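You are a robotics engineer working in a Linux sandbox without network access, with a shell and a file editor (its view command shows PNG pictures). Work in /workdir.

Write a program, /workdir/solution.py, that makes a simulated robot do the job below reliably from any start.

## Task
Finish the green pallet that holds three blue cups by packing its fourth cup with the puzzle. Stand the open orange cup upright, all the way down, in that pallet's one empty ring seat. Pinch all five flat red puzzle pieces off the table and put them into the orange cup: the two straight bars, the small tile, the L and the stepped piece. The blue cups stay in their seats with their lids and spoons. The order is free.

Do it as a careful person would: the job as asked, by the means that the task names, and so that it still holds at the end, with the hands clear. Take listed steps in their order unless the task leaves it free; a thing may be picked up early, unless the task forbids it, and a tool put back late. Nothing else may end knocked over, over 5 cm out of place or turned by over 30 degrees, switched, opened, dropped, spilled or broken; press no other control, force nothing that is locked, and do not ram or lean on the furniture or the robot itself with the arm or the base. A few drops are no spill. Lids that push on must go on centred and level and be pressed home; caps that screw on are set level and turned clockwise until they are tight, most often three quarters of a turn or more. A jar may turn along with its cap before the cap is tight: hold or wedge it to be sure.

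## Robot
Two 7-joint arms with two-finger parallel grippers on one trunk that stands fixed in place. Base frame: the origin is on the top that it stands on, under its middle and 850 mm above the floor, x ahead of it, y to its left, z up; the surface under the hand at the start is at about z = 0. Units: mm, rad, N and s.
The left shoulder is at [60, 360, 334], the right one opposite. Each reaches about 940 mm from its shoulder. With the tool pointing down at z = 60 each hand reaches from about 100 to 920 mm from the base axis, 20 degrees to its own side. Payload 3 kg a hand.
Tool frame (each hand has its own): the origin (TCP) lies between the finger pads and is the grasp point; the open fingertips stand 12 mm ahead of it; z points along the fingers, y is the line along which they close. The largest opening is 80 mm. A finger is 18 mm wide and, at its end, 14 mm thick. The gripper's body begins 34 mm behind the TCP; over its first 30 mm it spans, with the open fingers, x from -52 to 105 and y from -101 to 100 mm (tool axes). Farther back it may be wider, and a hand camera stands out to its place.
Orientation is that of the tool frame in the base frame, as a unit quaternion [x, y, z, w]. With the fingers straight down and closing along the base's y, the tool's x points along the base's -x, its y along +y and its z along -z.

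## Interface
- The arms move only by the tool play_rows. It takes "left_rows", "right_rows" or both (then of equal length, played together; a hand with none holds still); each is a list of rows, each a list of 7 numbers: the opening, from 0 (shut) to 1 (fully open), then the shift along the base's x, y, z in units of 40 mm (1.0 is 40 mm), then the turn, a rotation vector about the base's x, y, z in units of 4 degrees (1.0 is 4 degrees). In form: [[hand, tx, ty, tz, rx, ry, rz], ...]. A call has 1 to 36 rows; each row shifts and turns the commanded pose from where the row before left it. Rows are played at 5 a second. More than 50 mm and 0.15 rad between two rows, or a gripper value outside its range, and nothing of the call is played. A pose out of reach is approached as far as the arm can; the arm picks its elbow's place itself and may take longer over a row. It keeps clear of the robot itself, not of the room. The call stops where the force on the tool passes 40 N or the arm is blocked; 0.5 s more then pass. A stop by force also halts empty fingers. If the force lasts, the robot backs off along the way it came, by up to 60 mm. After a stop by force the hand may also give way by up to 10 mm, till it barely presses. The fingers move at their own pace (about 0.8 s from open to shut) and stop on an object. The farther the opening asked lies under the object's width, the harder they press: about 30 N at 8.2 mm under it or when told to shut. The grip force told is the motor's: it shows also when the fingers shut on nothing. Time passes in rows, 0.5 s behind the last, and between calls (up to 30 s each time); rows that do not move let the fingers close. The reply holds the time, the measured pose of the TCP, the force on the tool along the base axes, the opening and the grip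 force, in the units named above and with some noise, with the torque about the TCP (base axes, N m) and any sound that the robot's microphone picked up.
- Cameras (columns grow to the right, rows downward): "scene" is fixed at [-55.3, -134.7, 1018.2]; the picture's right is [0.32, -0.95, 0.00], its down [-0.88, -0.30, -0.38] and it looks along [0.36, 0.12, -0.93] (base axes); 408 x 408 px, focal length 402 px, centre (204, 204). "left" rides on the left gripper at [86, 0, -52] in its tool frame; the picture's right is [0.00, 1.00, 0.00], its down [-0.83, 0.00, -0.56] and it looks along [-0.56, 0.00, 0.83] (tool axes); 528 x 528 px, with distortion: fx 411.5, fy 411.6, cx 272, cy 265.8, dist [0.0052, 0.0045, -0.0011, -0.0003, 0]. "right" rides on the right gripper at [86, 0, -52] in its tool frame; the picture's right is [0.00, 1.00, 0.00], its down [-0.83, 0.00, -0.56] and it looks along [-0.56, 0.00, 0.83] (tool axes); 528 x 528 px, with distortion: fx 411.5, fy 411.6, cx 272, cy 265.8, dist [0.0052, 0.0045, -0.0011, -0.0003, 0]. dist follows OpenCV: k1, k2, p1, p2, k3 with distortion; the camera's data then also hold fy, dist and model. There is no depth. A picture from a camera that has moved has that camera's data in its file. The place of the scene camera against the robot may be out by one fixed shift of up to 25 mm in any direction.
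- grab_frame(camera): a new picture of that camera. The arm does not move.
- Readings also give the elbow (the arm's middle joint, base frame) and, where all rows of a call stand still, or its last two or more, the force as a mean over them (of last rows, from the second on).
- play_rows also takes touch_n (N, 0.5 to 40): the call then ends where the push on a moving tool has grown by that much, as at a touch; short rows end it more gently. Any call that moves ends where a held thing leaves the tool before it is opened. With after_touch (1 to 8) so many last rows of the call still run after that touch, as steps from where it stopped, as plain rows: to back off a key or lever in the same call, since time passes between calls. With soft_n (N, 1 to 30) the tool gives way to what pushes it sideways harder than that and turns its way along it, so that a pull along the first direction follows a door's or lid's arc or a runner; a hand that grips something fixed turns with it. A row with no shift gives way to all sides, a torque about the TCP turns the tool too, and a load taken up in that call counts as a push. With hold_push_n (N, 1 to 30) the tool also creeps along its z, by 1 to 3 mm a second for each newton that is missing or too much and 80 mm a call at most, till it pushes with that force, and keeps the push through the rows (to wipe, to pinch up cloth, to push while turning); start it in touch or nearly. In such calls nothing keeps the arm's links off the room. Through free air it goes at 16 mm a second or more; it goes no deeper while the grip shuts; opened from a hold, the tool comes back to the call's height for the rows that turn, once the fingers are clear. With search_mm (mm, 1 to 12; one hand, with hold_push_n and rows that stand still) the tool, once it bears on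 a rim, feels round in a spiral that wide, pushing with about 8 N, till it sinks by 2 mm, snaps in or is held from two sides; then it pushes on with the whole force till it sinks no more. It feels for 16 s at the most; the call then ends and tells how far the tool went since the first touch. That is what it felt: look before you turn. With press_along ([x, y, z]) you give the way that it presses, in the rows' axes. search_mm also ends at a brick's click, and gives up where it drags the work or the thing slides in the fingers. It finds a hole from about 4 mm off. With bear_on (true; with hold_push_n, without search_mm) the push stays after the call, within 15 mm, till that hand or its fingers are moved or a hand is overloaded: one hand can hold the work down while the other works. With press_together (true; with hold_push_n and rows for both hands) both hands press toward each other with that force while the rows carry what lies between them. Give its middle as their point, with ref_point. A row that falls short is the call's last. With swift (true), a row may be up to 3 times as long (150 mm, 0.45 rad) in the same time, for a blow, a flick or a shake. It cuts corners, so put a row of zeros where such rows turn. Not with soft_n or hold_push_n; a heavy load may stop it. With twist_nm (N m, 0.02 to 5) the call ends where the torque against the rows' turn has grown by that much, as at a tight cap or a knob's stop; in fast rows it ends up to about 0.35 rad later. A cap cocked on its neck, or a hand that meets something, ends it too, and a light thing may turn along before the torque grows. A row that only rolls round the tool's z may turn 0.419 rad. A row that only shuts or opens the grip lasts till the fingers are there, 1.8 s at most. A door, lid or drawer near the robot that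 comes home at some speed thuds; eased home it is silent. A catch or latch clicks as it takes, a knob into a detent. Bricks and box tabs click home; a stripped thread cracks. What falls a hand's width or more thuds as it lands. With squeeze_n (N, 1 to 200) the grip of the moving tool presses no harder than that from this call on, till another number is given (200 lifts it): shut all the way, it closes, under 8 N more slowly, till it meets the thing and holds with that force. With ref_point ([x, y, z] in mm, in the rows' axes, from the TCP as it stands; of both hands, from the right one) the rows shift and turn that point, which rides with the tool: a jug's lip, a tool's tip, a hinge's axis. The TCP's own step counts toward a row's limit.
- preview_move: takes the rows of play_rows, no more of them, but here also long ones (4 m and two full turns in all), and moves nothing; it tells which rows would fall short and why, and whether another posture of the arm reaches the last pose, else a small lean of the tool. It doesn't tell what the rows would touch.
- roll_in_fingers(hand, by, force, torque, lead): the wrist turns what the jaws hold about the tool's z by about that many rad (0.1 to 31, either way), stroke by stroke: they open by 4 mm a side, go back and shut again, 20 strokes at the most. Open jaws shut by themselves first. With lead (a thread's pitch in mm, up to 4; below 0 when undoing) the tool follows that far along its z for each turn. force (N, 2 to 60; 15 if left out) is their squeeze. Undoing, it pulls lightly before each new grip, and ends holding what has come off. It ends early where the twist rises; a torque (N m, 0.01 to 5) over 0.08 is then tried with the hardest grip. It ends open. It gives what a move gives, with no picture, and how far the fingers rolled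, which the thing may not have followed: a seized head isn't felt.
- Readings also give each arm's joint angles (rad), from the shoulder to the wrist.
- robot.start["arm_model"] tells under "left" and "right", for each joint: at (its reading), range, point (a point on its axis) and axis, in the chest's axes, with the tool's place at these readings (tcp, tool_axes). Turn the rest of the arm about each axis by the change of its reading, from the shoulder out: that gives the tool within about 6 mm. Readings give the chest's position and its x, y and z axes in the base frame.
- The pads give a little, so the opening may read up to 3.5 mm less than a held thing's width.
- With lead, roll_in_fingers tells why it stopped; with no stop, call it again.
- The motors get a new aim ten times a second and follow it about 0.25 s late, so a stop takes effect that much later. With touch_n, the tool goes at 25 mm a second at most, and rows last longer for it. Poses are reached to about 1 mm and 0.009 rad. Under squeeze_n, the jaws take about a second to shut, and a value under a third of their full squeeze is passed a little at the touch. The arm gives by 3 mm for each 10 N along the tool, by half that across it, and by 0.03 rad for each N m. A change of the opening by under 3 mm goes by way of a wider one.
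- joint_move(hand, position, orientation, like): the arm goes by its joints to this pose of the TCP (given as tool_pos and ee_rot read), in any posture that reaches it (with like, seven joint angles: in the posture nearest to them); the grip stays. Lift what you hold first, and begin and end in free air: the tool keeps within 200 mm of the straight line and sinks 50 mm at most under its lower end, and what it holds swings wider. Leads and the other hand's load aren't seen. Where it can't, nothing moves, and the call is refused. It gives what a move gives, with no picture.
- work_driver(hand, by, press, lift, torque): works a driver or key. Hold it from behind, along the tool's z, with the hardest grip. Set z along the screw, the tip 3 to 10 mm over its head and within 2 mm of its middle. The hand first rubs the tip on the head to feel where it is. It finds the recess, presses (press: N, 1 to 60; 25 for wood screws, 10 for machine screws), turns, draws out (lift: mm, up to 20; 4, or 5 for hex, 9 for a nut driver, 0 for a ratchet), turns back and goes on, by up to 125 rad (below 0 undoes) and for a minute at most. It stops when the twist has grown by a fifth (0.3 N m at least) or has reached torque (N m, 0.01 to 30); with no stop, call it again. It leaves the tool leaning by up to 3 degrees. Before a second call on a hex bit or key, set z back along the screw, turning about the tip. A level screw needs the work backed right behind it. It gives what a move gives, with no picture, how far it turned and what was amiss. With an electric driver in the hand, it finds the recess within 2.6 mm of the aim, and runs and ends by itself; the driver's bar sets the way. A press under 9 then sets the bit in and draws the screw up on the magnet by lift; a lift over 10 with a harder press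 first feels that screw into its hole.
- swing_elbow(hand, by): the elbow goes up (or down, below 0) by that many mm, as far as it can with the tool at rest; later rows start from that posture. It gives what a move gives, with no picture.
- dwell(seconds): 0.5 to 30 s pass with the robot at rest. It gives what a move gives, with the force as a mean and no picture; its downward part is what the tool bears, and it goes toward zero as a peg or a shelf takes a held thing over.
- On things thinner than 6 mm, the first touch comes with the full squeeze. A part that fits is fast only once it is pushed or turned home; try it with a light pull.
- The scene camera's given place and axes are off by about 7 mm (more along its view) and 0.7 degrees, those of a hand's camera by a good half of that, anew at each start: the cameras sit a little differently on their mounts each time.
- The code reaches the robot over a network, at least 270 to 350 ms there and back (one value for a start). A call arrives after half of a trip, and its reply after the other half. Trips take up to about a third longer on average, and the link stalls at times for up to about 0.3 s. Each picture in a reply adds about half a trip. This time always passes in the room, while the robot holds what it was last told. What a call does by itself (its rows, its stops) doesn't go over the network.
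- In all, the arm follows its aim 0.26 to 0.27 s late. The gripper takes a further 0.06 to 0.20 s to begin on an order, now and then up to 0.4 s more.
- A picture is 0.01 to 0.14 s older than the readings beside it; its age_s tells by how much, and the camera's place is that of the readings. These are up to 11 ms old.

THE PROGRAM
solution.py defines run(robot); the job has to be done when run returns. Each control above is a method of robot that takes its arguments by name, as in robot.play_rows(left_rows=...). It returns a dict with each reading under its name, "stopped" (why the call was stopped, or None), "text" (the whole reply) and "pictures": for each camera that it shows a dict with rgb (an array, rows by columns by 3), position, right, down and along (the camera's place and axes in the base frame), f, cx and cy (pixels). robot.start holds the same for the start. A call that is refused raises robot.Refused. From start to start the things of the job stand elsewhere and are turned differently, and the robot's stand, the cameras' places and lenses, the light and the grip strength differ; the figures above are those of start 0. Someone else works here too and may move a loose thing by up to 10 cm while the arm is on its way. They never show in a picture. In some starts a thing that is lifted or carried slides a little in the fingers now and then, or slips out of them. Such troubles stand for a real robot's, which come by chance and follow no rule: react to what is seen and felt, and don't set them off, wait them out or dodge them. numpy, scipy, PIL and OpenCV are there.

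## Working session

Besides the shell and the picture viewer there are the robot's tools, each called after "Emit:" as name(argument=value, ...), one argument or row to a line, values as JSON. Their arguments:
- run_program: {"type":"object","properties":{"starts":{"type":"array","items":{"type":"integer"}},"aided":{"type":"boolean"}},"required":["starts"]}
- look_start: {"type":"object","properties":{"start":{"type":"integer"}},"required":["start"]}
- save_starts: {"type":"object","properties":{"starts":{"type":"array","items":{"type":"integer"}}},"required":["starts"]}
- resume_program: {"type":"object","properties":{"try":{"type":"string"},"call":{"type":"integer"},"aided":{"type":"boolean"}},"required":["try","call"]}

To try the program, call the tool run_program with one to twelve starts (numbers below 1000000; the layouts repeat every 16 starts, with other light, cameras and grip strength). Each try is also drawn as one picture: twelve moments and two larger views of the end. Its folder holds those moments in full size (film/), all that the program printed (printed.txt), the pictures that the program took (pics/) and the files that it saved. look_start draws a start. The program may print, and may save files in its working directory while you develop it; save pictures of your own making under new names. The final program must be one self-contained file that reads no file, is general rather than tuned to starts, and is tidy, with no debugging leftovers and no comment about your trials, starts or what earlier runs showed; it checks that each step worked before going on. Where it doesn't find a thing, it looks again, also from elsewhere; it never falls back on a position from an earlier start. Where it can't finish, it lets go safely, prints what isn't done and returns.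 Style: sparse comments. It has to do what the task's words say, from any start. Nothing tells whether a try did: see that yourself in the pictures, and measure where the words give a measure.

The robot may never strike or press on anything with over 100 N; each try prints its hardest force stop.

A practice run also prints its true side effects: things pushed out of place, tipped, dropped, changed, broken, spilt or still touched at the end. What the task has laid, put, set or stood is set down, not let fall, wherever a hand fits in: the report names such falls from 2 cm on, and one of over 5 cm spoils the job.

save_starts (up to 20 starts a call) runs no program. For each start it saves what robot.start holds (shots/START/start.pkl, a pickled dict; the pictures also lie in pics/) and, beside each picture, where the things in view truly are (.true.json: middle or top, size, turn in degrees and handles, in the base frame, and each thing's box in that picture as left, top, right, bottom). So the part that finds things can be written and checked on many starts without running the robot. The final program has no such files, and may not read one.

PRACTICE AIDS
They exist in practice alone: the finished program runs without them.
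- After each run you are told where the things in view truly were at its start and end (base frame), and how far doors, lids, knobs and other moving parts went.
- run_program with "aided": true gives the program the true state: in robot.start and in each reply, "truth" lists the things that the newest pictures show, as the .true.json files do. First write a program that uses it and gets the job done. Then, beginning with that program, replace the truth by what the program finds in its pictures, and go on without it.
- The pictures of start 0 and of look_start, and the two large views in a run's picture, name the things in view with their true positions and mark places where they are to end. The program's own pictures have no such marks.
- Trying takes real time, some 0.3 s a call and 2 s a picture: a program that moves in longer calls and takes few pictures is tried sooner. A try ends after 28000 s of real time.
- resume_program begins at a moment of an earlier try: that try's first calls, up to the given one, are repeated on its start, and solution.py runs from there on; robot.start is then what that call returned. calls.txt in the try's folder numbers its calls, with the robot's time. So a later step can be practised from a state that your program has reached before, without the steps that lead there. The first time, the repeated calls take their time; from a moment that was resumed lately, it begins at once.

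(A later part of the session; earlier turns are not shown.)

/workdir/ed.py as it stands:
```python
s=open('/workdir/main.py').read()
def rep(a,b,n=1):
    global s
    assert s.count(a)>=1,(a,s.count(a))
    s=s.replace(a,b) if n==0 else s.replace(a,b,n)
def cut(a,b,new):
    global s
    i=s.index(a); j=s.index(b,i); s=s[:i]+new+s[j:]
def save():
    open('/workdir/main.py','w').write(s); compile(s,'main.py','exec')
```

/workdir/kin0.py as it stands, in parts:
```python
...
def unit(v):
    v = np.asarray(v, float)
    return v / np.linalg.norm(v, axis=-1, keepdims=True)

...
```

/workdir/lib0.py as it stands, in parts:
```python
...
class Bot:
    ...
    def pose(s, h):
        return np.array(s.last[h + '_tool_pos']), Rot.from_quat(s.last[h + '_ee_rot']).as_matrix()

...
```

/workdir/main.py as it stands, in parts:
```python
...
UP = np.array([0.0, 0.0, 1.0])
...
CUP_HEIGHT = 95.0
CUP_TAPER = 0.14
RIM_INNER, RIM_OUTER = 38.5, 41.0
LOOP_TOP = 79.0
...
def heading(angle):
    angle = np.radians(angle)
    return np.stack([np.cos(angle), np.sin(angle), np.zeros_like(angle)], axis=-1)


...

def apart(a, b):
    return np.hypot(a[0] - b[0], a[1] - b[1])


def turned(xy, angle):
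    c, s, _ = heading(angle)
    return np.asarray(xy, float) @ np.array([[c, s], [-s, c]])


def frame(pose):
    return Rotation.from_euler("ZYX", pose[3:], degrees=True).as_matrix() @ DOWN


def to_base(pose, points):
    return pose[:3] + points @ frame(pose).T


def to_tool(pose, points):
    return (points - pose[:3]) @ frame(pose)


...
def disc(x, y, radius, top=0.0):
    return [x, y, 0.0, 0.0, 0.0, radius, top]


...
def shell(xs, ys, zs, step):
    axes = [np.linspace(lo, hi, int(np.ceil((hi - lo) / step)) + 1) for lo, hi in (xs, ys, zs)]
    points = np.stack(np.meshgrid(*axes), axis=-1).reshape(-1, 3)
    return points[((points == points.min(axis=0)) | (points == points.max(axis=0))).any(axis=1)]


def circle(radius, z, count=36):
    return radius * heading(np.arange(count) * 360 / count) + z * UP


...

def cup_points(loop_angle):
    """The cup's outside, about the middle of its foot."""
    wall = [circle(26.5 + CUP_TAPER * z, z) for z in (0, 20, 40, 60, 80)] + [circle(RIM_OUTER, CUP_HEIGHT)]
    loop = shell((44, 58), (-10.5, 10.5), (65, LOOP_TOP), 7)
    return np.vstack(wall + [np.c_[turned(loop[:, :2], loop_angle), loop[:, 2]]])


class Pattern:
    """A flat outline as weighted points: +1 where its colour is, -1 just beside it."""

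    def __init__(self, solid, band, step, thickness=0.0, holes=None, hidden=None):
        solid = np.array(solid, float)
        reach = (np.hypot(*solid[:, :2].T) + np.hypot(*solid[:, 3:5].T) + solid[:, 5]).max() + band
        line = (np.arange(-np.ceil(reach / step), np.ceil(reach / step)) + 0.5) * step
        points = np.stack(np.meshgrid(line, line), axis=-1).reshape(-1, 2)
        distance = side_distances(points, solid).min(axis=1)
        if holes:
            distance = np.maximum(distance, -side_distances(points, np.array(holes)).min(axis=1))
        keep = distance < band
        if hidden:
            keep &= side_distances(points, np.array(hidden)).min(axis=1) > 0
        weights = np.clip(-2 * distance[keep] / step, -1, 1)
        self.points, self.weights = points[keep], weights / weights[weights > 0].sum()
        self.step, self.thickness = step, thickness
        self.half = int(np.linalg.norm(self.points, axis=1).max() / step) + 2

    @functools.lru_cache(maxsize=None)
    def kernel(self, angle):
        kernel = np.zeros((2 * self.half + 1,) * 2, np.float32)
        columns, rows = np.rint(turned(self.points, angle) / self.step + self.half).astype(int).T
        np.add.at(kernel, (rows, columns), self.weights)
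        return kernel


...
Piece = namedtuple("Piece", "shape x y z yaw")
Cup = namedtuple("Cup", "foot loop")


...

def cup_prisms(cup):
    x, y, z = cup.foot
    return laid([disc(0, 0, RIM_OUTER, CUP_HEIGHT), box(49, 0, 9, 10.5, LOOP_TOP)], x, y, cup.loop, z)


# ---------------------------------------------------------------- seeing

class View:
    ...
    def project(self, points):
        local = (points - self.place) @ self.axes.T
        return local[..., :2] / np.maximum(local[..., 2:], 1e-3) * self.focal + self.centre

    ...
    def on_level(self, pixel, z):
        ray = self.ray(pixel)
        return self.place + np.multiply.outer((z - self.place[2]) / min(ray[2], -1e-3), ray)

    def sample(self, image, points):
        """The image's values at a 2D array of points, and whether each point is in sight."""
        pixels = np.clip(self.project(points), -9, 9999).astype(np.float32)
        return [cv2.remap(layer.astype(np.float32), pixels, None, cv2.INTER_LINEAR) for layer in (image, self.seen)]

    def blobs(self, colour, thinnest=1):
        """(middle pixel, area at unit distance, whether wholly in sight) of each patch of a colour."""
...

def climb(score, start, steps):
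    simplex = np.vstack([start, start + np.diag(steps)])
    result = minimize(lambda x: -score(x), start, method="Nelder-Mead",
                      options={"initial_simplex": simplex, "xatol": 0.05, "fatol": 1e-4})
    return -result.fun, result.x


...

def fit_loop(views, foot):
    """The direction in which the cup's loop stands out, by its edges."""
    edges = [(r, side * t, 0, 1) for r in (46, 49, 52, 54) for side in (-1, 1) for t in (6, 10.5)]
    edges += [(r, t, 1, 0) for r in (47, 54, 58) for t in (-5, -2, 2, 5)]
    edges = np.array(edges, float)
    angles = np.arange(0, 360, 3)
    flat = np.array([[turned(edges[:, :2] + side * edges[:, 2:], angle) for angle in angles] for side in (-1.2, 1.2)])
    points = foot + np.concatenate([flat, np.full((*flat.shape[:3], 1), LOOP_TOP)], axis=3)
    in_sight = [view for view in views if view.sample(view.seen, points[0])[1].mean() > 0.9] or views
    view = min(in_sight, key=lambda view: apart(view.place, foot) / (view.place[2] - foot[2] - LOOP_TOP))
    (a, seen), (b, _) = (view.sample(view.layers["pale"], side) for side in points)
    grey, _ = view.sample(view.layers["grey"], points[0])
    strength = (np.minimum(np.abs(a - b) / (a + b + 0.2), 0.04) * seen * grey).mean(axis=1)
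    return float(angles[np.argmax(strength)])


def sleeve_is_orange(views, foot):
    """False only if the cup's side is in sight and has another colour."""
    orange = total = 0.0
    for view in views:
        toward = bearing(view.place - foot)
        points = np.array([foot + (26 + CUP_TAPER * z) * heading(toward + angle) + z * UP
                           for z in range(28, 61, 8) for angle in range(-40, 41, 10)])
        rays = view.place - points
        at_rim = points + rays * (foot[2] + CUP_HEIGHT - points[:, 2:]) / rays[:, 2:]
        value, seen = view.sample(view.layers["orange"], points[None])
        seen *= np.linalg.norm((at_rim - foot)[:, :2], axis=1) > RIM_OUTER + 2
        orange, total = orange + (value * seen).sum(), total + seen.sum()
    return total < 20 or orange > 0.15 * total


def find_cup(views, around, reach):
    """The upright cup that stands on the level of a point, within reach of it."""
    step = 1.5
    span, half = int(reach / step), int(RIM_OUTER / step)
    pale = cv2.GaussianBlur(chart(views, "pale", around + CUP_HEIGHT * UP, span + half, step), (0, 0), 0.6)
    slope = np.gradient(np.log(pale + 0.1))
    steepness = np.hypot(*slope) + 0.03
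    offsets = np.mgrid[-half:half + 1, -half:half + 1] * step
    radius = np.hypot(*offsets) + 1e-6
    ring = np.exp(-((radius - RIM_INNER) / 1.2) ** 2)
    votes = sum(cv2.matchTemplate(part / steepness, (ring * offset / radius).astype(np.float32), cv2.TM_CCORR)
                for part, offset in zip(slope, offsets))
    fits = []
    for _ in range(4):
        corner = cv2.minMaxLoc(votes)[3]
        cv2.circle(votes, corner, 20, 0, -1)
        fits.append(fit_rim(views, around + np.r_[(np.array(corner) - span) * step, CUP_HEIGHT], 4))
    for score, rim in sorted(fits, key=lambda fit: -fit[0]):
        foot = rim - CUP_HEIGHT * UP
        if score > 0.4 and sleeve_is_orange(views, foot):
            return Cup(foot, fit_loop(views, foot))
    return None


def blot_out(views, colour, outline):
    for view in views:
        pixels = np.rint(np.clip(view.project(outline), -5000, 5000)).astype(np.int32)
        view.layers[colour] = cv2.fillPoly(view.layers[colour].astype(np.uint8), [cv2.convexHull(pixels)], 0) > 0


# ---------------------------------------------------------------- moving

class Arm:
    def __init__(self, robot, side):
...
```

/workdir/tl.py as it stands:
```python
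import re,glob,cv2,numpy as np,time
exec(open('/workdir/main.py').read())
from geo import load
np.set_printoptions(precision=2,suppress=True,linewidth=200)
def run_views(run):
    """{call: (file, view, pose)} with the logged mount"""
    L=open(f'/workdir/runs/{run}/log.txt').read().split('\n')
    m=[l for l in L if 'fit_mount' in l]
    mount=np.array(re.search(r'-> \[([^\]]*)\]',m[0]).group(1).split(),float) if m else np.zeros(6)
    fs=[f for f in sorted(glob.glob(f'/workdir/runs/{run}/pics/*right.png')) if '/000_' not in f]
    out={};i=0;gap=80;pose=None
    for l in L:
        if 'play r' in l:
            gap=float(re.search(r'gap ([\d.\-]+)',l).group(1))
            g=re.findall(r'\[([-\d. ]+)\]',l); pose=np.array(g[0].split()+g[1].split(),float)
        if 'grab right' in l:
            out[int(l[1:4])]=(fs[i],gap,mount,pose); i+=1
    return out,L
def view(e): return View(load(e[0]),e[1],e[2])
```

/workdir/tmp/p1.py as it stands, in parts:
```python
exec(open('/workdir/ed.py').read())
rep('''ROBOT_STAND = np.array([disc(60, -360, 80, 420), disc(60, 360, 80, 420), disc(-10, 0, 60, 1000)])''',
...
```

View /workdir/tmp/a.png

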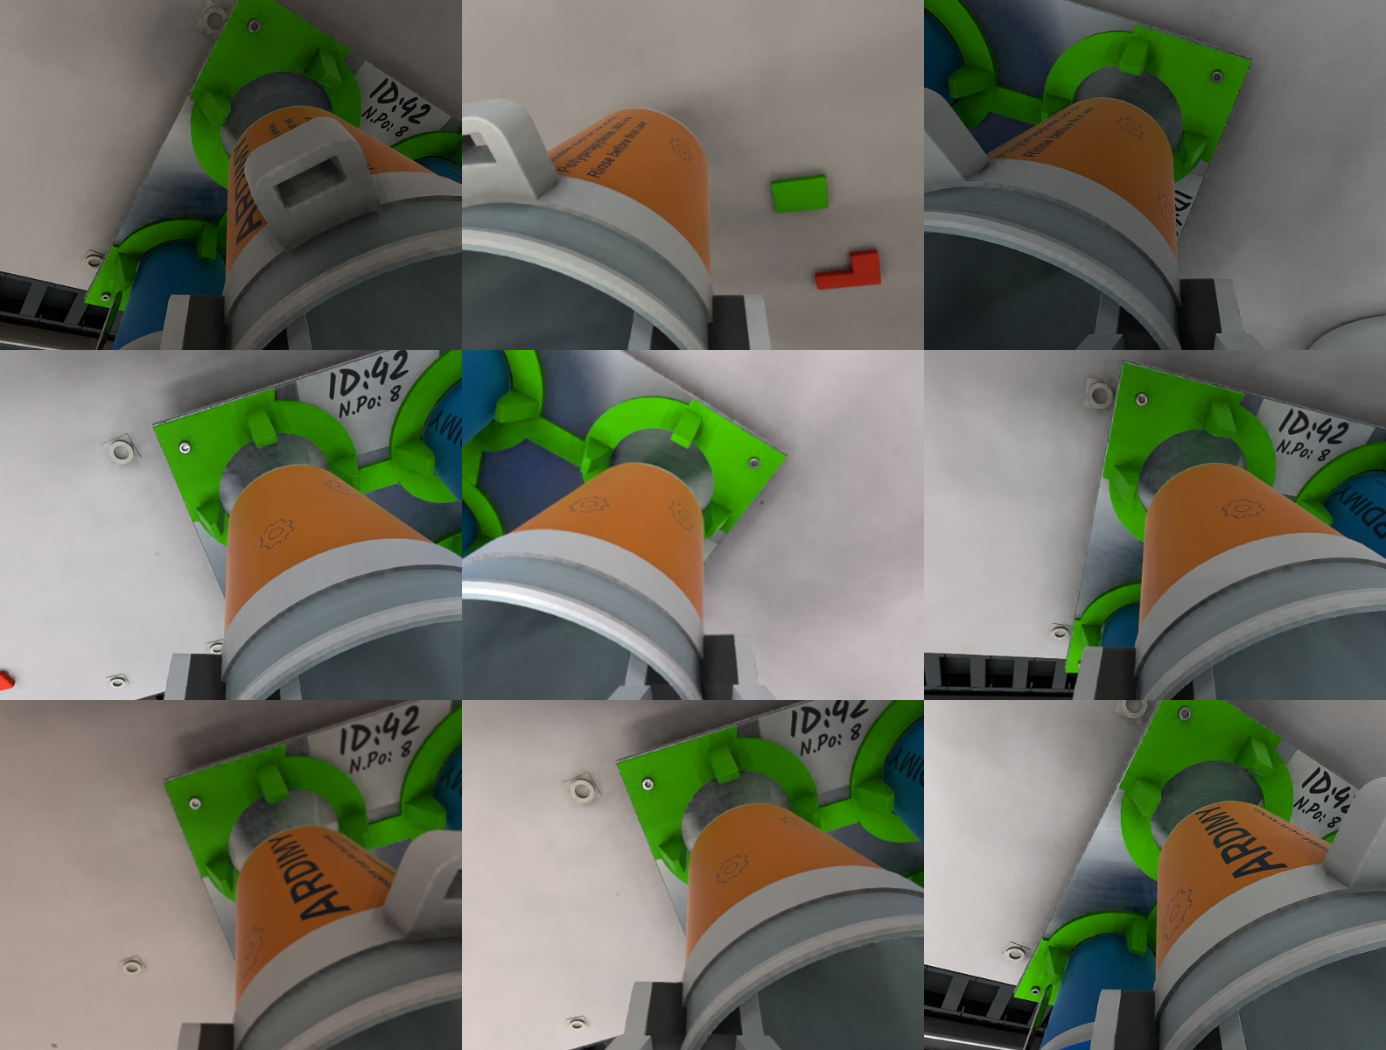

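```bash
cd /workdir && cat > tmp/p2.py <<'E'
exec(open('/workdir/ed.py').read())
cut('def cup_points(','class Pattern','''# The cup about the middle of its foot, with its loop along x.
CUP_SLEEVE = np.vstack([circle(26.0, 0), circle(35.1, 65)])
CUP_COLLAR = np.vstack([circle(36.0, 65), circle(RIM_OUTER, CUP_HEIGHT - 2), circle(RIM_OUTER, CUP_HEIGHT)])
CUP_LOOP = shell((44, 58), (-10.5, 10.5), (65, LOOP_TOP), 7)
CUP_POINTS = np.vstack([*(circle(26.5 + CUP_TAPER * z, z) for z in (0, 20, 40, 60, 80)),
                        circle(RIM_OUTER, CUP_HEIGHT), CUP_LOOP])


class Cup(namedtuple("Cup", "foot axes")):
    @classmethod
    def standing(cls, foot, loop):
        return cls(foot, Rotation.from_euler("z", loop, degrees=True).as_matrix())

    @property
    def tilt(self):
        return np.degrees(np.arccos(min(self.axes[2, 2], 1)))

    @property
    def rim(self):
        return self.at(CUP_HEIGHT * UP)

    def at(self, points):
        return self.foot + points @ self.axes.T

    def moved(self, shift, turn=(0, 0, 0), pivot=0.0):
        turn = Rotation.from_rotvec(turn, degrees=True).as_matrix()
        return Cup(pivot + turn @ (self.foot - pivot) + shift, turn @ self.axes)

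    def carried(self, pose, to):
        return Cup(to_base(to, to_tool(pose, self.foot)), frame(to) @ frame(pose).T @ self.axes)

    def prisms(self):
        rings = [(self.at(z * UP), 27.5 + CUP_TAPER * z) for z in (0, 30, 60, CUP_HEIGHT)]
        discs = [disc(x, y, radius, z + radius * np.sin(np.radians(self.tilt))) for (x, y, z), radius in rings]
        loop = self.at(CUP_LOOP)
        return np.array(discs + [disc(*loop.mean(axis=0)[:2], 13, loop[:, 2].max())])


''')
rep('''Cup = namedtuple("Cup", "foot loop")\n''','')
cut('def cup_prisms(','# ---------------------------------------------------------------- seeing','')
cut('def fit_loop(','def sleeve_is_orange','''def fit_loop(views, cup):
    """The cup turned about its axis so that its loop lies where the edges show it."""
    edges = [(r, side * t, 0, 1) for r in (46, 49, 52, 54) for side in (-1, 1) for t in (6, 10.5)]
    edges += [(r, t, 1, 0) for r in (47, 54, 58) for t in (-5, -2, 2, 5)]
    edges = np.array(edges, float)
    angles = np.arange(0, 360, 3)
    flat = np.array([[turned(edges[:, :2] + side * edges[:, 2:], angle) for angle in angles] for side in (-1.2, 1.2)])
    points = cup.at(np.concatenate([flat, np.full((*flat.shape[:3], 1), LOOP_TOP)], axis=3))
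    in_sight = [view for view in views if view.sample(view.seen, points[0])[1].mean() > 0.9] or views
    view = max(in_sight, key=lambda view: unit(view.place - cup.rim) @ cup.axes[:, 2])
    (a, seen), (b, _) = (view.sample(view.layers["pale"], side) for side in points)
    grey, _ = view.sample(view.layers["grey"], points[0])
    strength = (np.minimum(np.abs(a - b) / (a + b + 0.2), 0.04) * seen * grey * (points[0, ..., 2] > 0)).mean(axis=1)
    return cup.moved(0, angles[np.argmax(strength)] * cup.axes[:, 2], cup.foot)


''')
rep('return Cup(foot, fit_loop(views, foot))','return fit_loop(views, Cup.standing(foot, 0))')
rep('def find_cup(','def find_standing_cup(')
rep('''def blot_out(''','''def fill_hull(mask, pixels, value):
    corners = np.rint(16 * np.clip(pixels, -1500, 2000)).astype(np.int32)
    return cv2.fillConvexPoly(mask, cv2.convexHull(corners), value, cv2.LINE_8, 4)


def sleeve_matcher(views):
    """A function that tells how well a cup's sleeve covers the orange in these views, 1 at best."""
    maps = []
    for view in views:
        orange = view.layers["orange"].astype(np.uint8)
        for operation in (cv2.MORPH_CLOSE, cv2.MORPH_OPEN):
            orange = cv2.morphologyEx(orange, operation, np.ones((5, 5)))
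        area = (orange * view.seen).sum()
        if area > 200:
            maps.append((view, ((1.4 * orange - 0.4) * view.seen / area).astype(np.float32)))

    def match(cup):
        total = 0.0
        for view, weights in maps:
            mask = fill_hull(np.zeros(weights.shape, np.uint8), view.project(cup.at(CUP_SLEEVE)), 1)
            if (view.place - cup.foot) @ cup.axes[:, 2] > CUP_COLLAR[0, 2]:
                fill_hull(mask, view.project(cup.at(CUP_COLLAR)), 0)
            total += cv2.mean(weights, mask)[0] * cv2.countNonZero(mask)
        return total / max(len(maps), 1)

    return match


def fit_held_cup(view, pose, cup):
    """Where the cup hangs in the fingers, given where it should. None if it does not show."""
    match, axes = sleeve_matcher([view]), frame(pose)
    give = np.array([3.0, 0.7, 4.0, 2.0, 5.0])

    def slid(x):
        return cup.moved(axes @ x[:3], axes[:, :2] @ x[3:], pose[:3])

    x = np.zeros(5)
    for _ in range(2):
        score, x = climb(lambda x: match(slid(x)) - 5e-4 * np.sum((x / give) ** 2), x, give)
    return slid(x) if score > 0.7 else None


def spot_sleeve(views):
    """The point where most sightings of orange cross, or None."""
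    levels = np.arange(20.0, 170.0, 4)
    spots = [(view, pixel, area) for view in views for pixel, area, _ in view.blobs("orange", 5)]
    best, found = 1.5, None
    for view, pixel, _ in spots:
        line = view.on_level(pixel, levels)
        support = 0
        for other, at, area in spots:
            depth = np.linalg.norm(line - other.place, axis=1)
            miss = np.linalg.norm(other.project(line) - at, axis=1) / other.focal[0] * depth
            support += np.minimum(area * depth ** 2 / 600, 1) * np.exp(-(miss / 30) ** 2)
        if support.max() > best:
            best, found = support.max(), line[np.argmax(support)]
    return found


def find_fallen_cup(views):
    """The cup in any attitude, by the outline of its sleeve."""
    middle = spot_sleeve(views)
    if middle is None:
        return None
    match = sleeve_matcher(views)

    def settle(cup):
        def moved(x):
            return cup.moved(x[:3], cup.axes[:, :2] @ x[3:], cup.at(33 * UP))

        score, x = climb(lambda x: match(moved(x)), np.zeros(5), [6, 6, 6, 10, 10], 250)
        return score, moved(x)

    guesses = [Cup.standing(middle - 30 * UP, 0).moved(0, tilt * heading(angle), middle)
               for tilt, step in ((20, 120), (55, 60), (82, 30), (125, 90)) for angle in range(0, 360, step)]
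    fits = [settle(cup) for cup in heapq.nlargest(7, guesses, key=match)]
    score, cup = settle(max(fits, key=lambda fit: fit[0])[1])
    return fit_loop(views, cup) if score > 0.55 else None


def blot_out(''')
cut('''        pixels = np.rint(np.clip(view.project(outline)''','\n\n# ---------------------------------------------------------------- moving','''        view.layers[colour] = fill_hull(view.layers[colour].astype(np.uint8), view.project(outline), 0) > 0
''')
rep('def climb(score, start, steps):','def climb(score, start, steps, tries=800):')
rep('"fatol": 1e-4}','"fatol": 1e-4, "maxfev": tries}')
rep('''def apart(''','''def unit(vector):
    return vector / np.linalg.norm(vector)


def apart(''')
save()
E
python3 tmp/p2.py
cat > t6.py <<'E'
exec(open('tl.py').read())
for s in (0,1,4,5,7,9,11,12,14,15):
    V,L=run_views(f'012_start{s}')
    rim=np.array(re.search(r'\[([^\]]*)\]\)',[l for l in L if l.startswith('[ 37') and 'fit_rim' in l][0][18:]).group(1).split(),float)
    cup=Cup.standing(rim-95*UP,0); p0=V[40][3]
    print(s,end=' ')
    for c in (40,42,44,46):
        if c not in V: continue
        v=view(V[c]); p=V[c][3]; nom=cup.carried(p0,p); t=time.time()
        f=fit_held_cup(v,p,nom)
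        if f is None: print('None',end=' '); continue
        print('| %s %4.1f %.2f'%(((f.foot-nom.foot)@frame(p)).round(1), f.tilt, sleeve_matcher([v])(f)),end=' ')
    seat=np.array(re.search(r'\[([^\]]*)\]',[l for l in L if l.startswith('[ 30') and 'locate (green' in l][0][18:]).group(1).split(),float)
    if 46 in V: print('  end',(f.foot-np.r_[seat[:2],27]).round(1),end='')
    print(' %.1fs'%(time.time()-t))
E
python3 t6.py
```

```text
0 None None None None Traceback (most recent call last):
  File "/workdir/t6.py", line 14, in <module>
    if 46 in V: print('  end',(f.foot-np.r_[seat[:2],27]).round(1),end='')
                               ^^^^^^
AttributeError: 'NoneType' object has no attribute 'foot'
```

```bash
cd /workdir && sed -i 's/return slid(x) if score > 0.7 else None/return slid(x) if score > 0.3 else None/' main.py && sed -i 's/    if 46 in V: print/    if 46 in V and f: print/' t6.py && python3 t6.py
```

```text
0 None None None None  0.1s
1 | [ 2.8  1.5 -6.1]  0.8 0.97 | [-0.   1.4 -0.1]  0.8 0.96  0.1s
4 | [ 1.9 -2.  -3.7]  1.1 0.98 | [ 1.1 -1.6 -0.1]  1.5 0.98 | [ 2.1 -2.4 -2.5]  0.8 0.99 | [ 0.6 -1.6  0.8]  1.2 0.95   end [-0.8 -0.7  2.5] 0.2s
5 | [0.1 3.2 0.3]  1.5 0.97 | [-0.6  3.1  0.7]  1.4 0.96 | [ 0.1  3.5 -0.5]  1.7 0.95 | [ 2.2  2.3 -8. ]  2.0 0.93   end [-1.2 -2.4  8. ] 0.2s
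7 | [ 1.1 -0.4 -3.1]  0.6 0.98 | [ 0.4 -0.9 -2.4]  0.9 0.99 | [ 1.5 -0.9 -5.4]  1.1 0.99 | [ 0.1  0.1 -3.2]  0.8 0.95   end [-1.5 -0.2  4. ] 0.2s
9 | [ 0.7  3.5 -5. ]  1.1 0.98 | [-1.5  3.1 -0.9]  1.6 0.98 | [ 1.  3. -7.]  1.5 0.98 | [-0.3  1.4 -8.2]  2.7 0.94   end [-1.9 -0.6  8.6] 0.2s
11 | [ 2.7 -1.1 -6.7]  1.3 0.99 | [ 1.7 -1.3 -4.3]  1.2 0.98 | [ 2.5 -2.1 -6.3]  1.6 0.99 | [ 2.7 -1.1 -8.4]  2.1 0.97   end [-1.7 -2.7  9.1] 0.1s
12 | [ 1.   1.1 -1.2]  1.0 0.95 | [ 0.6  0.5 -0.6]  0.3 0.96 | [ 0.4  0.7 -0.5]  0.3 0.95 | [ 0.   1.  -1.9]  1.0 0.93   end [ 1.9 -1.9  2.8] 0.2s
14 | [ 1.4 -1.6 -0.8]  1.4 0.97 | [ 1.4 -1.8 -3.5]  1.1 0.98 | [-0.1 -1.9 -0.8]  1.3 0.97 | [-0.1 -1.3 -0.3]  0.6 0.94   end [-0.6 -0.6  0.9] 0.1s
15 | [ 0.2 -2.   1.1]  1.9 0.94 | [-0.8 -1.7 -0.6]  0.6 0.94 | [-0.5 -1.7 -3.9]  2.0 0.93 | [-1.3 -2.  -2.1]  1.1 0.87   end [ 2.4 -1.9  3.5] 0.1s
```

```bash
cd /workdir && cat > tmp/p3.py <<'E'
exec(open('/workdir/ed.py').read())
cut('def fill_hull(','def spot_sleeve','''def hull(view, points):
    return cv2.convexHull(np.clip(view.project(points), -3000, 3000).astype(np.float32))


def sleeve_edge(view):
    """Pixels along the outline of the largest orange patch, where that outline is in sight."""
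    orange = view.layers["orange"].astype(np.uint8)
    for operation in (cv2.MORPH_CLOSE, cv2.MORPH_OPEN):
        orange = cv2.morphologyEx(orange, operation, np.ones((5, 5)))
    outlines = cv2.findContours(orange * view.seen, cv2.RETR_EXTERNAL, cv2.CHAIN_APPROX_NONE)[0]
    edge = max(outlines, key=cv2.contourArea, default=np.zeros((0, 1, 2), int))[:, 0]
    edge = edge[cv2.erode(view.seen.astype(np.uint8), np.ones((3, 3)))[edge[:, 1], edge[:, 0]] > 0]
    return edge[::len(edge) // 80 + 1].astype(float) if len(edge) > 60 else []


def sleeve_misses(view, edge, cup):
    """How far inside the outline of the cup's sleeve these pixels lie."""
    sleeve, collar = hull(view, cup.at(CUP_SLEEVE)), hull(view, cup.at(CUP_COLLAR))
    misses = np.array([cv2.pointPolygonTest(sleeve, tuple(pixel), True) for pixel in edge])
    if (view.place - cup.foot) @ cup.axes[:, 2] > CUP_COLLAR[0, 2]:
        misses = np.minimum(misses, [-cv2.pointPolygonTest(collar, tuple(pixel), True) for pixel in edge])
    return misses - 0.5


def fit_sleeve(sightings, cup, axes, pivot, give):
    """(share of the edges that fit, cup) after shifting along three axes and turning about the first two."""
    def moved(x):
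        return cup.moved(axes @ x[:3], axes[:, :2] @ x[3:], pivot)

    def misses(x):
        return np.concatenate([sleeve_misses(view, edge, moved(x)) for view, edge in sightings])

    def misfit(x, scale):
        errors = misses(x)
        return np.r_[np.sign(errors) * scale * np.sqrt(np.log1p((errors / scale) ** 2)), x / give]

    x = np.zeros(5)
    for scale in (12.0, 2.0):
        x = least_squares(lambda x: misfit(x - 100, scale), x + 100, diff_step=1e-3, xtol=1e-4, max_nfev=25).x - 100
    return np.mean(np.abs(misses(x)) < 2.5), moved(x)


def fit_held_cup(view, pose, cup):
    """Where the cup hangs in the fingers, given where it should. None if it does not show."""
    edge = sleeve_edge(view)
    if not len(edge):
        return None
    share, cup = fit_sleeve([(view, edge)], cup, frame(pose), pose[:3], np.array(GIVE))
    return cup if share > 0.3 else None


GIVE = [1.0, 0.3, 2.0, 1.0, 1.5]


''')
cut('''        view.layers[colour] = fill_hull''','\n\n# ---------------------------------------------------------------- moving','''        corners = np.rint(hull(view, outline)).astype(np.int32)
        view.layers[colour] = cv2.fillPoly(view.layers[colour].astype(np.uint8), [corners], 0) > 0
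''')
rep('circle(26.0, 0), circle(35.1, 65)','circle(26.0, 0, 72), circle(35.1, 65, 72)')
rep('circle(36.0, 65), circle(RIM_OUTER, CUP_HEIGHT - 2), circle(RIM_OUTER, CUP_HEIGHT)','circle(36.0, 65, 72), circle(RIM_OUTER, CUP_HEIGHT - 1, 72)')
save()
E
python3 tmp/p3.py; sed -i 's/sleeve_matcher(\[v\])(f)/np.mean(np.abs(sleeve_misses(v,sleeve_edge(v),f))<2.5)/' t6.py; python3 t6.py
cat > t7.py <<'E'
exec(open('tl.py').read())
D=[]
for s in (1,4,5,7,9,11,12,14,15):
    V,L=run_views(f'012_start{s}')
    rim=np.array(re.search(r'\[([^\]]*)\]\)',[l for l in L if l.startswith('[ 37') and 'fit_rim' in l][0][18:]).group(1).split(),float)
    for c in (32,37):
        v=view(V[c]); e=sleeve_edge(v)
        if len(e): D.append((v,e,Cup.standing(rim-95*UP,0)))
def f(p):
    global CUP_SLEEVE,CUP_COLLAR
    CUP_SLEEVE=np.vstack([circle(p[0],0,72),circle(p[1],65,72)]); CUP_COLLAR=np.vstack([circle(p[2],65,72),circle(41,94,72)])
    return np.concatenate([sleeve_misses(*d) for d in D])
r=least_squares(f,[26,35.1,36],loss='cauchy',diff_step=3e-3); print(r.x,np.median(np.abs(r.fun)))
E
python3 t7.py
```

```text
0 | [-0.8 -0.5  1.6]  0.7 0.53 | [-0.3 -0.9  0.4]  1.0 0.51 | [-1.5 -1.1  2.4]  1.7 0.49 | [ 0.2 -0.  -3.6]  1.6 0.76   end [0.6 0.  4.5] 0.1s
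1 | [ 2.7  1.5 -5.8]  0.7 0.96 | [ 0.3  1.5 -1.5]  0.6 0.84  0.1s
4 | [ 1.7 -1.4 -3.8]  0.4 0.96 | [ 1.3 -1.4 -0.2]  1.1 0.95 | [ 1.8 -2.4 -1.5]  1.0 0.96 | [ 0.8 -1.6 -1.9]  1.0 0.84   end [-1.1 -0.9  5.2] 0.1s
5 | [ 0.1  2.9 -0.7]  1.0 0.86 | [-0.7  3.   0.7]  1.3 0.86 | [ 0.5  2.9 -3. ]  1.1 0.78 | [-1.8  2.4 -6.2]  3.9 0.56   end [-2.2  1.6  6.2] 0.1s
7 | [ 1.7 -0.4 -6. ]  0.7 0.99 | [ 0.5 -0.8 -2.9]  0.6 0.96 | [ 1.3 -0.7 -4.6]  0.7 0.96 | [ 0.2  0.7 -5.8]  1.6 0.85   end [-1.6  0.   6.7] 0.1s
9 | [ 0.4  3.3 -4.5]  1.0 0.96 | [-1.   3.1 -3. ]  1.2 0.96 | [ 1.3  2.8 -7.4]  1.2 0.97 | [-0.9  0.2 -8.2]  3.4 0.62   end [-1.2  0.6  8.7] 0.1s
11 | [ 2.5 -1.1 -5.7]  1.0 0.97 | [ 1.8 -1.1 -4. ]  0.9 0.97 | [ 2.2 -1.9 -4.9]  1.4 0.96 | [ 1.8 -0.4 -6.4]  1.9 0.79   end [-1.  -1.5  7.3] 0.1s
12 | [ 1.6  0.8 -2.5]  0.2 0.93 | [ 0.9  0.4 -1.4]  0.6 0.91 | [ 0.5  0.5 -1. ]  0.6 0.94 | [-0.3  1.3 -2.9]  2.0 0.75   end [ 2.3 -1.8  3.9] 0.1s
14 | [ 1.8 -1.5 -4.1]  0.5 0.95 | [ 1.2 -1.7 -2.6]  0.8 0.96 | [ 0.7 -1.9 -2.7]  0.9 0.96 | [ 0.4 -1.2 -3.2]  1.2 0.71   end [-1.1 -0.8  3.7] 0.1s
15 | [ 0.4 -1.6 -3. ]  0.2 0.93 | [-1.5 -1.9  0.7]  1.0 0.82 | [-1.2 -2.1 -2.4]  2.1 0.71 | [-3.2 -2.2 -1.5]  2.4 0.41   end [ 4.1 -1.1  2.8] 0.1s
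[26.01 36.19 37.44] 0.6643473405160651
```

```bash
cd /workdir && cat > t7.py <<'E'
exec(open('tl.py').read())
D=[];H=[]
for s in (1,4,5,7,9,11,12,14,15):
    V,L=run_views(f'012_start{s}')
    rim=np.array(re.search(r'\[([^\]]*)\]\)',[l for l in L if l.startswith('[ 37') and 'fit_rim' in l][0][18:]).group(1).split(),float)
    for c in (32,37,40):
        v=view(V[c]); e=sleeve_edge(v)
        if len(e): (H if c==40 else D).append((v,e,Cup.standing(rim-95*UP,0)))
def f(p):
    global CUP_SLEEVE,CUP_COLLAR
    CUP_SLEEVE=np.vstack([circle(p[0],p[3]-20,72),circle(p[1],65,72)]); CUP_COLLAR=np.vstack([circle(p[2],p[4],72),circle(41,94,72)])
    x=p[5:].reshape(-1,4)-30
    return np.concatenate([sleeve_misses(*d) for d in D]+[sleeve_misses(v,e,c.moved(np.r_[q[:2],0],np.r_[q[2:],0],c.foot)) for (v,e,c),q in zip(H,x)]+[x.ravel()/2])
r=least_squares(f,np.r_[26,35.1,36,20,65,np.full(4*len(H),30.)],loss='cauchy',diff_step=2e-3,max_nfev=40); print(r.x[:5],np.median(np.abs(r.fun))); print(r.x[5:].reshape(-1,4)-30)
v,e,c=H[3]; q=(r.x[5:].reshape(-1,4)-30)[3]; print(sleeve_misses(v,e,c.moved(np.r_[q[:2],0],np.r_[q[2:],0],c.foot)).round(1))
E
python3 t7.py
```

```text
[26.6  36.26 39.02 21.9  68.78] 0.4856806484274664
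[[ 0.44 -1.41 -0.66 -0.45]
 [-0.06 -1.06 -0.34  0.64]
 [-2.16 -1.16 -0.57  0.89]
 [ 0.38  0.01 -0.43  0.73]
 [-2.97  1.16 -0.55  1.05]
 [ 0.48 -0.92 -0.62 -0.28]
 [-0.4   1.1  -0.51  0.59]
 [-0.21 -1.15 -0.39  0.64]
 [ 1.12 -0.88 -0.17  0.54]]
[ 0.3  1.1  1.1  0.3  0.5  0.6  0.3 -0.5 -0.4 -0.1 -0.1 -0.4 -0.8 -0.5  0.7  0.   0.3 -0.5 -0.2  0.1 -0.7 -0.4 -0.1  0.1 -0.6 -0.3  0.1  0.  -0.1 -0.2 -0.3  0.1  0.1 -0.1 -0.1  0.4  0.2  0.4 -0.1
 -0.3 -0.2  0.1 -0.2 -0.3 -0.1  0.3  0.   0.1 -0.6 -0.  -0.1  0.1 -0.2  0.  -0.2 -0.4 -0.6 -0.9 -0.3 -0.5 -0.7 -0.1 -0.4 -0.6 -0.8 -0.2  0.2  0.1  0.8  0.6  0.5]
```

```bash
cd /workdir && sed -i 's/circle(26.0, 0, 72), circle(35.1, 65, 72)/circle(26.6, 1.9, 72), circle(36.2, 65, 72)/; s/circle(36.0, 65, 72), circle(RIM/circle(39.0, 68.8, 72), circle(RIM/' main.py && python3 t6.py
```

```text
0 | [-1.1 -0.7  2.7]  1.0 0.53 | [-0.6 -1.1  1.4]  1.2 0.51 | [-1.6 -1.4  3. ]  2.0 0.48 | [-1.3  0.9 -1.9]  1.5 0.75   end [-0.1  1.7  3. ] 0.1s
1 | [ 1.1  1.3 -1.5]  0.5 0.95 | [-0.6  1.2  1.5]  1.0 0.87  0.1s
4 | [ 0.1 -1.   0.7]  0.9 1.00 | [-0.2 -1.2  4.2]  1.8 0.96 | [ 0.2 -2.   3.2]  1.6 1.00 | [-0.9 -0.8  1.5]  0.3 0.84   end [ 0.8 -0.2  2. ] 0.1s
5 | [-1.2  2.7  3.1]  1.7 0.88 | [-1.6  2.8  3.8]  1.9 0.82 | [-0.1  2.6 -0.6]  1.2 0.81 | [-3.   1.9 -3.7]  3.1 0.68   end [-1.6  2.9  3.8] 0.1s
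7 | [-0.1 -0.1 -1.1]  0.5 1.00 | [-1.1 -0.4  1.8]  1.0 1.00 | [-0.3 -0.3 -0.2]  1.0 1.00 | [-1.5  1.3 -2.5]  1.1 0.84   end [0.4 0.6 3.5] 0.1s
9 | [-1.4  3.   0.7]  1.5 1.00 | [-2.7  2.8  1.7]  1.6 1.00 | [-0.5  2.5 -2.7]  0.6 1.00 | [-2.   0.1 -5.8]  2.8 0.72   end [-1.3  1.7  6.4] 0.1s
11 | [ 0.8 -0.9 -0.8]  0.5 1.00 | [ 0.1 -0.9  0.7]  1.0 1.00 | [ 0.5 -1.7 -0.2]  0.8 0.99 | [ 0.1 -0.  -2.5]  1.0 0.85   end [ 0.4 -0.2  3.5] 0.0s
12 | [0.3 1.  1. ]  0.9 0.89 | [-0.6  0.6  2.4]  0.9 0.93 | [-1.1  0.8  3.1]  1.0 0.94 | [-1.9  1.8 -1.1]  2.2 0.72   end [ 4.1 -1.4  2.2] 0.1s
14 | [ 0.4 -1.1  0.1]  0.8 1.00 | [-0.2 -1.4  1.5]  1.1 1.00 | [-0.7 -1.5  1.6]  0.9 1.00 | [-0.9 -1.   0.1]  0.4 0.83   end [ 0.3 -0.4  0.5] 0.1s
15 | [-0.9 -1.4  1. ]  0.8 0.95 | [-2.4 -1.6  3.7]  1.5 0.85 | [-2.3 -1.7  0.9]  1.4 0.75 | [-3.7 -2.1 -0.4]  2.1 0.53   end [ 4.4 -0.7  1.8] 0.2s
```

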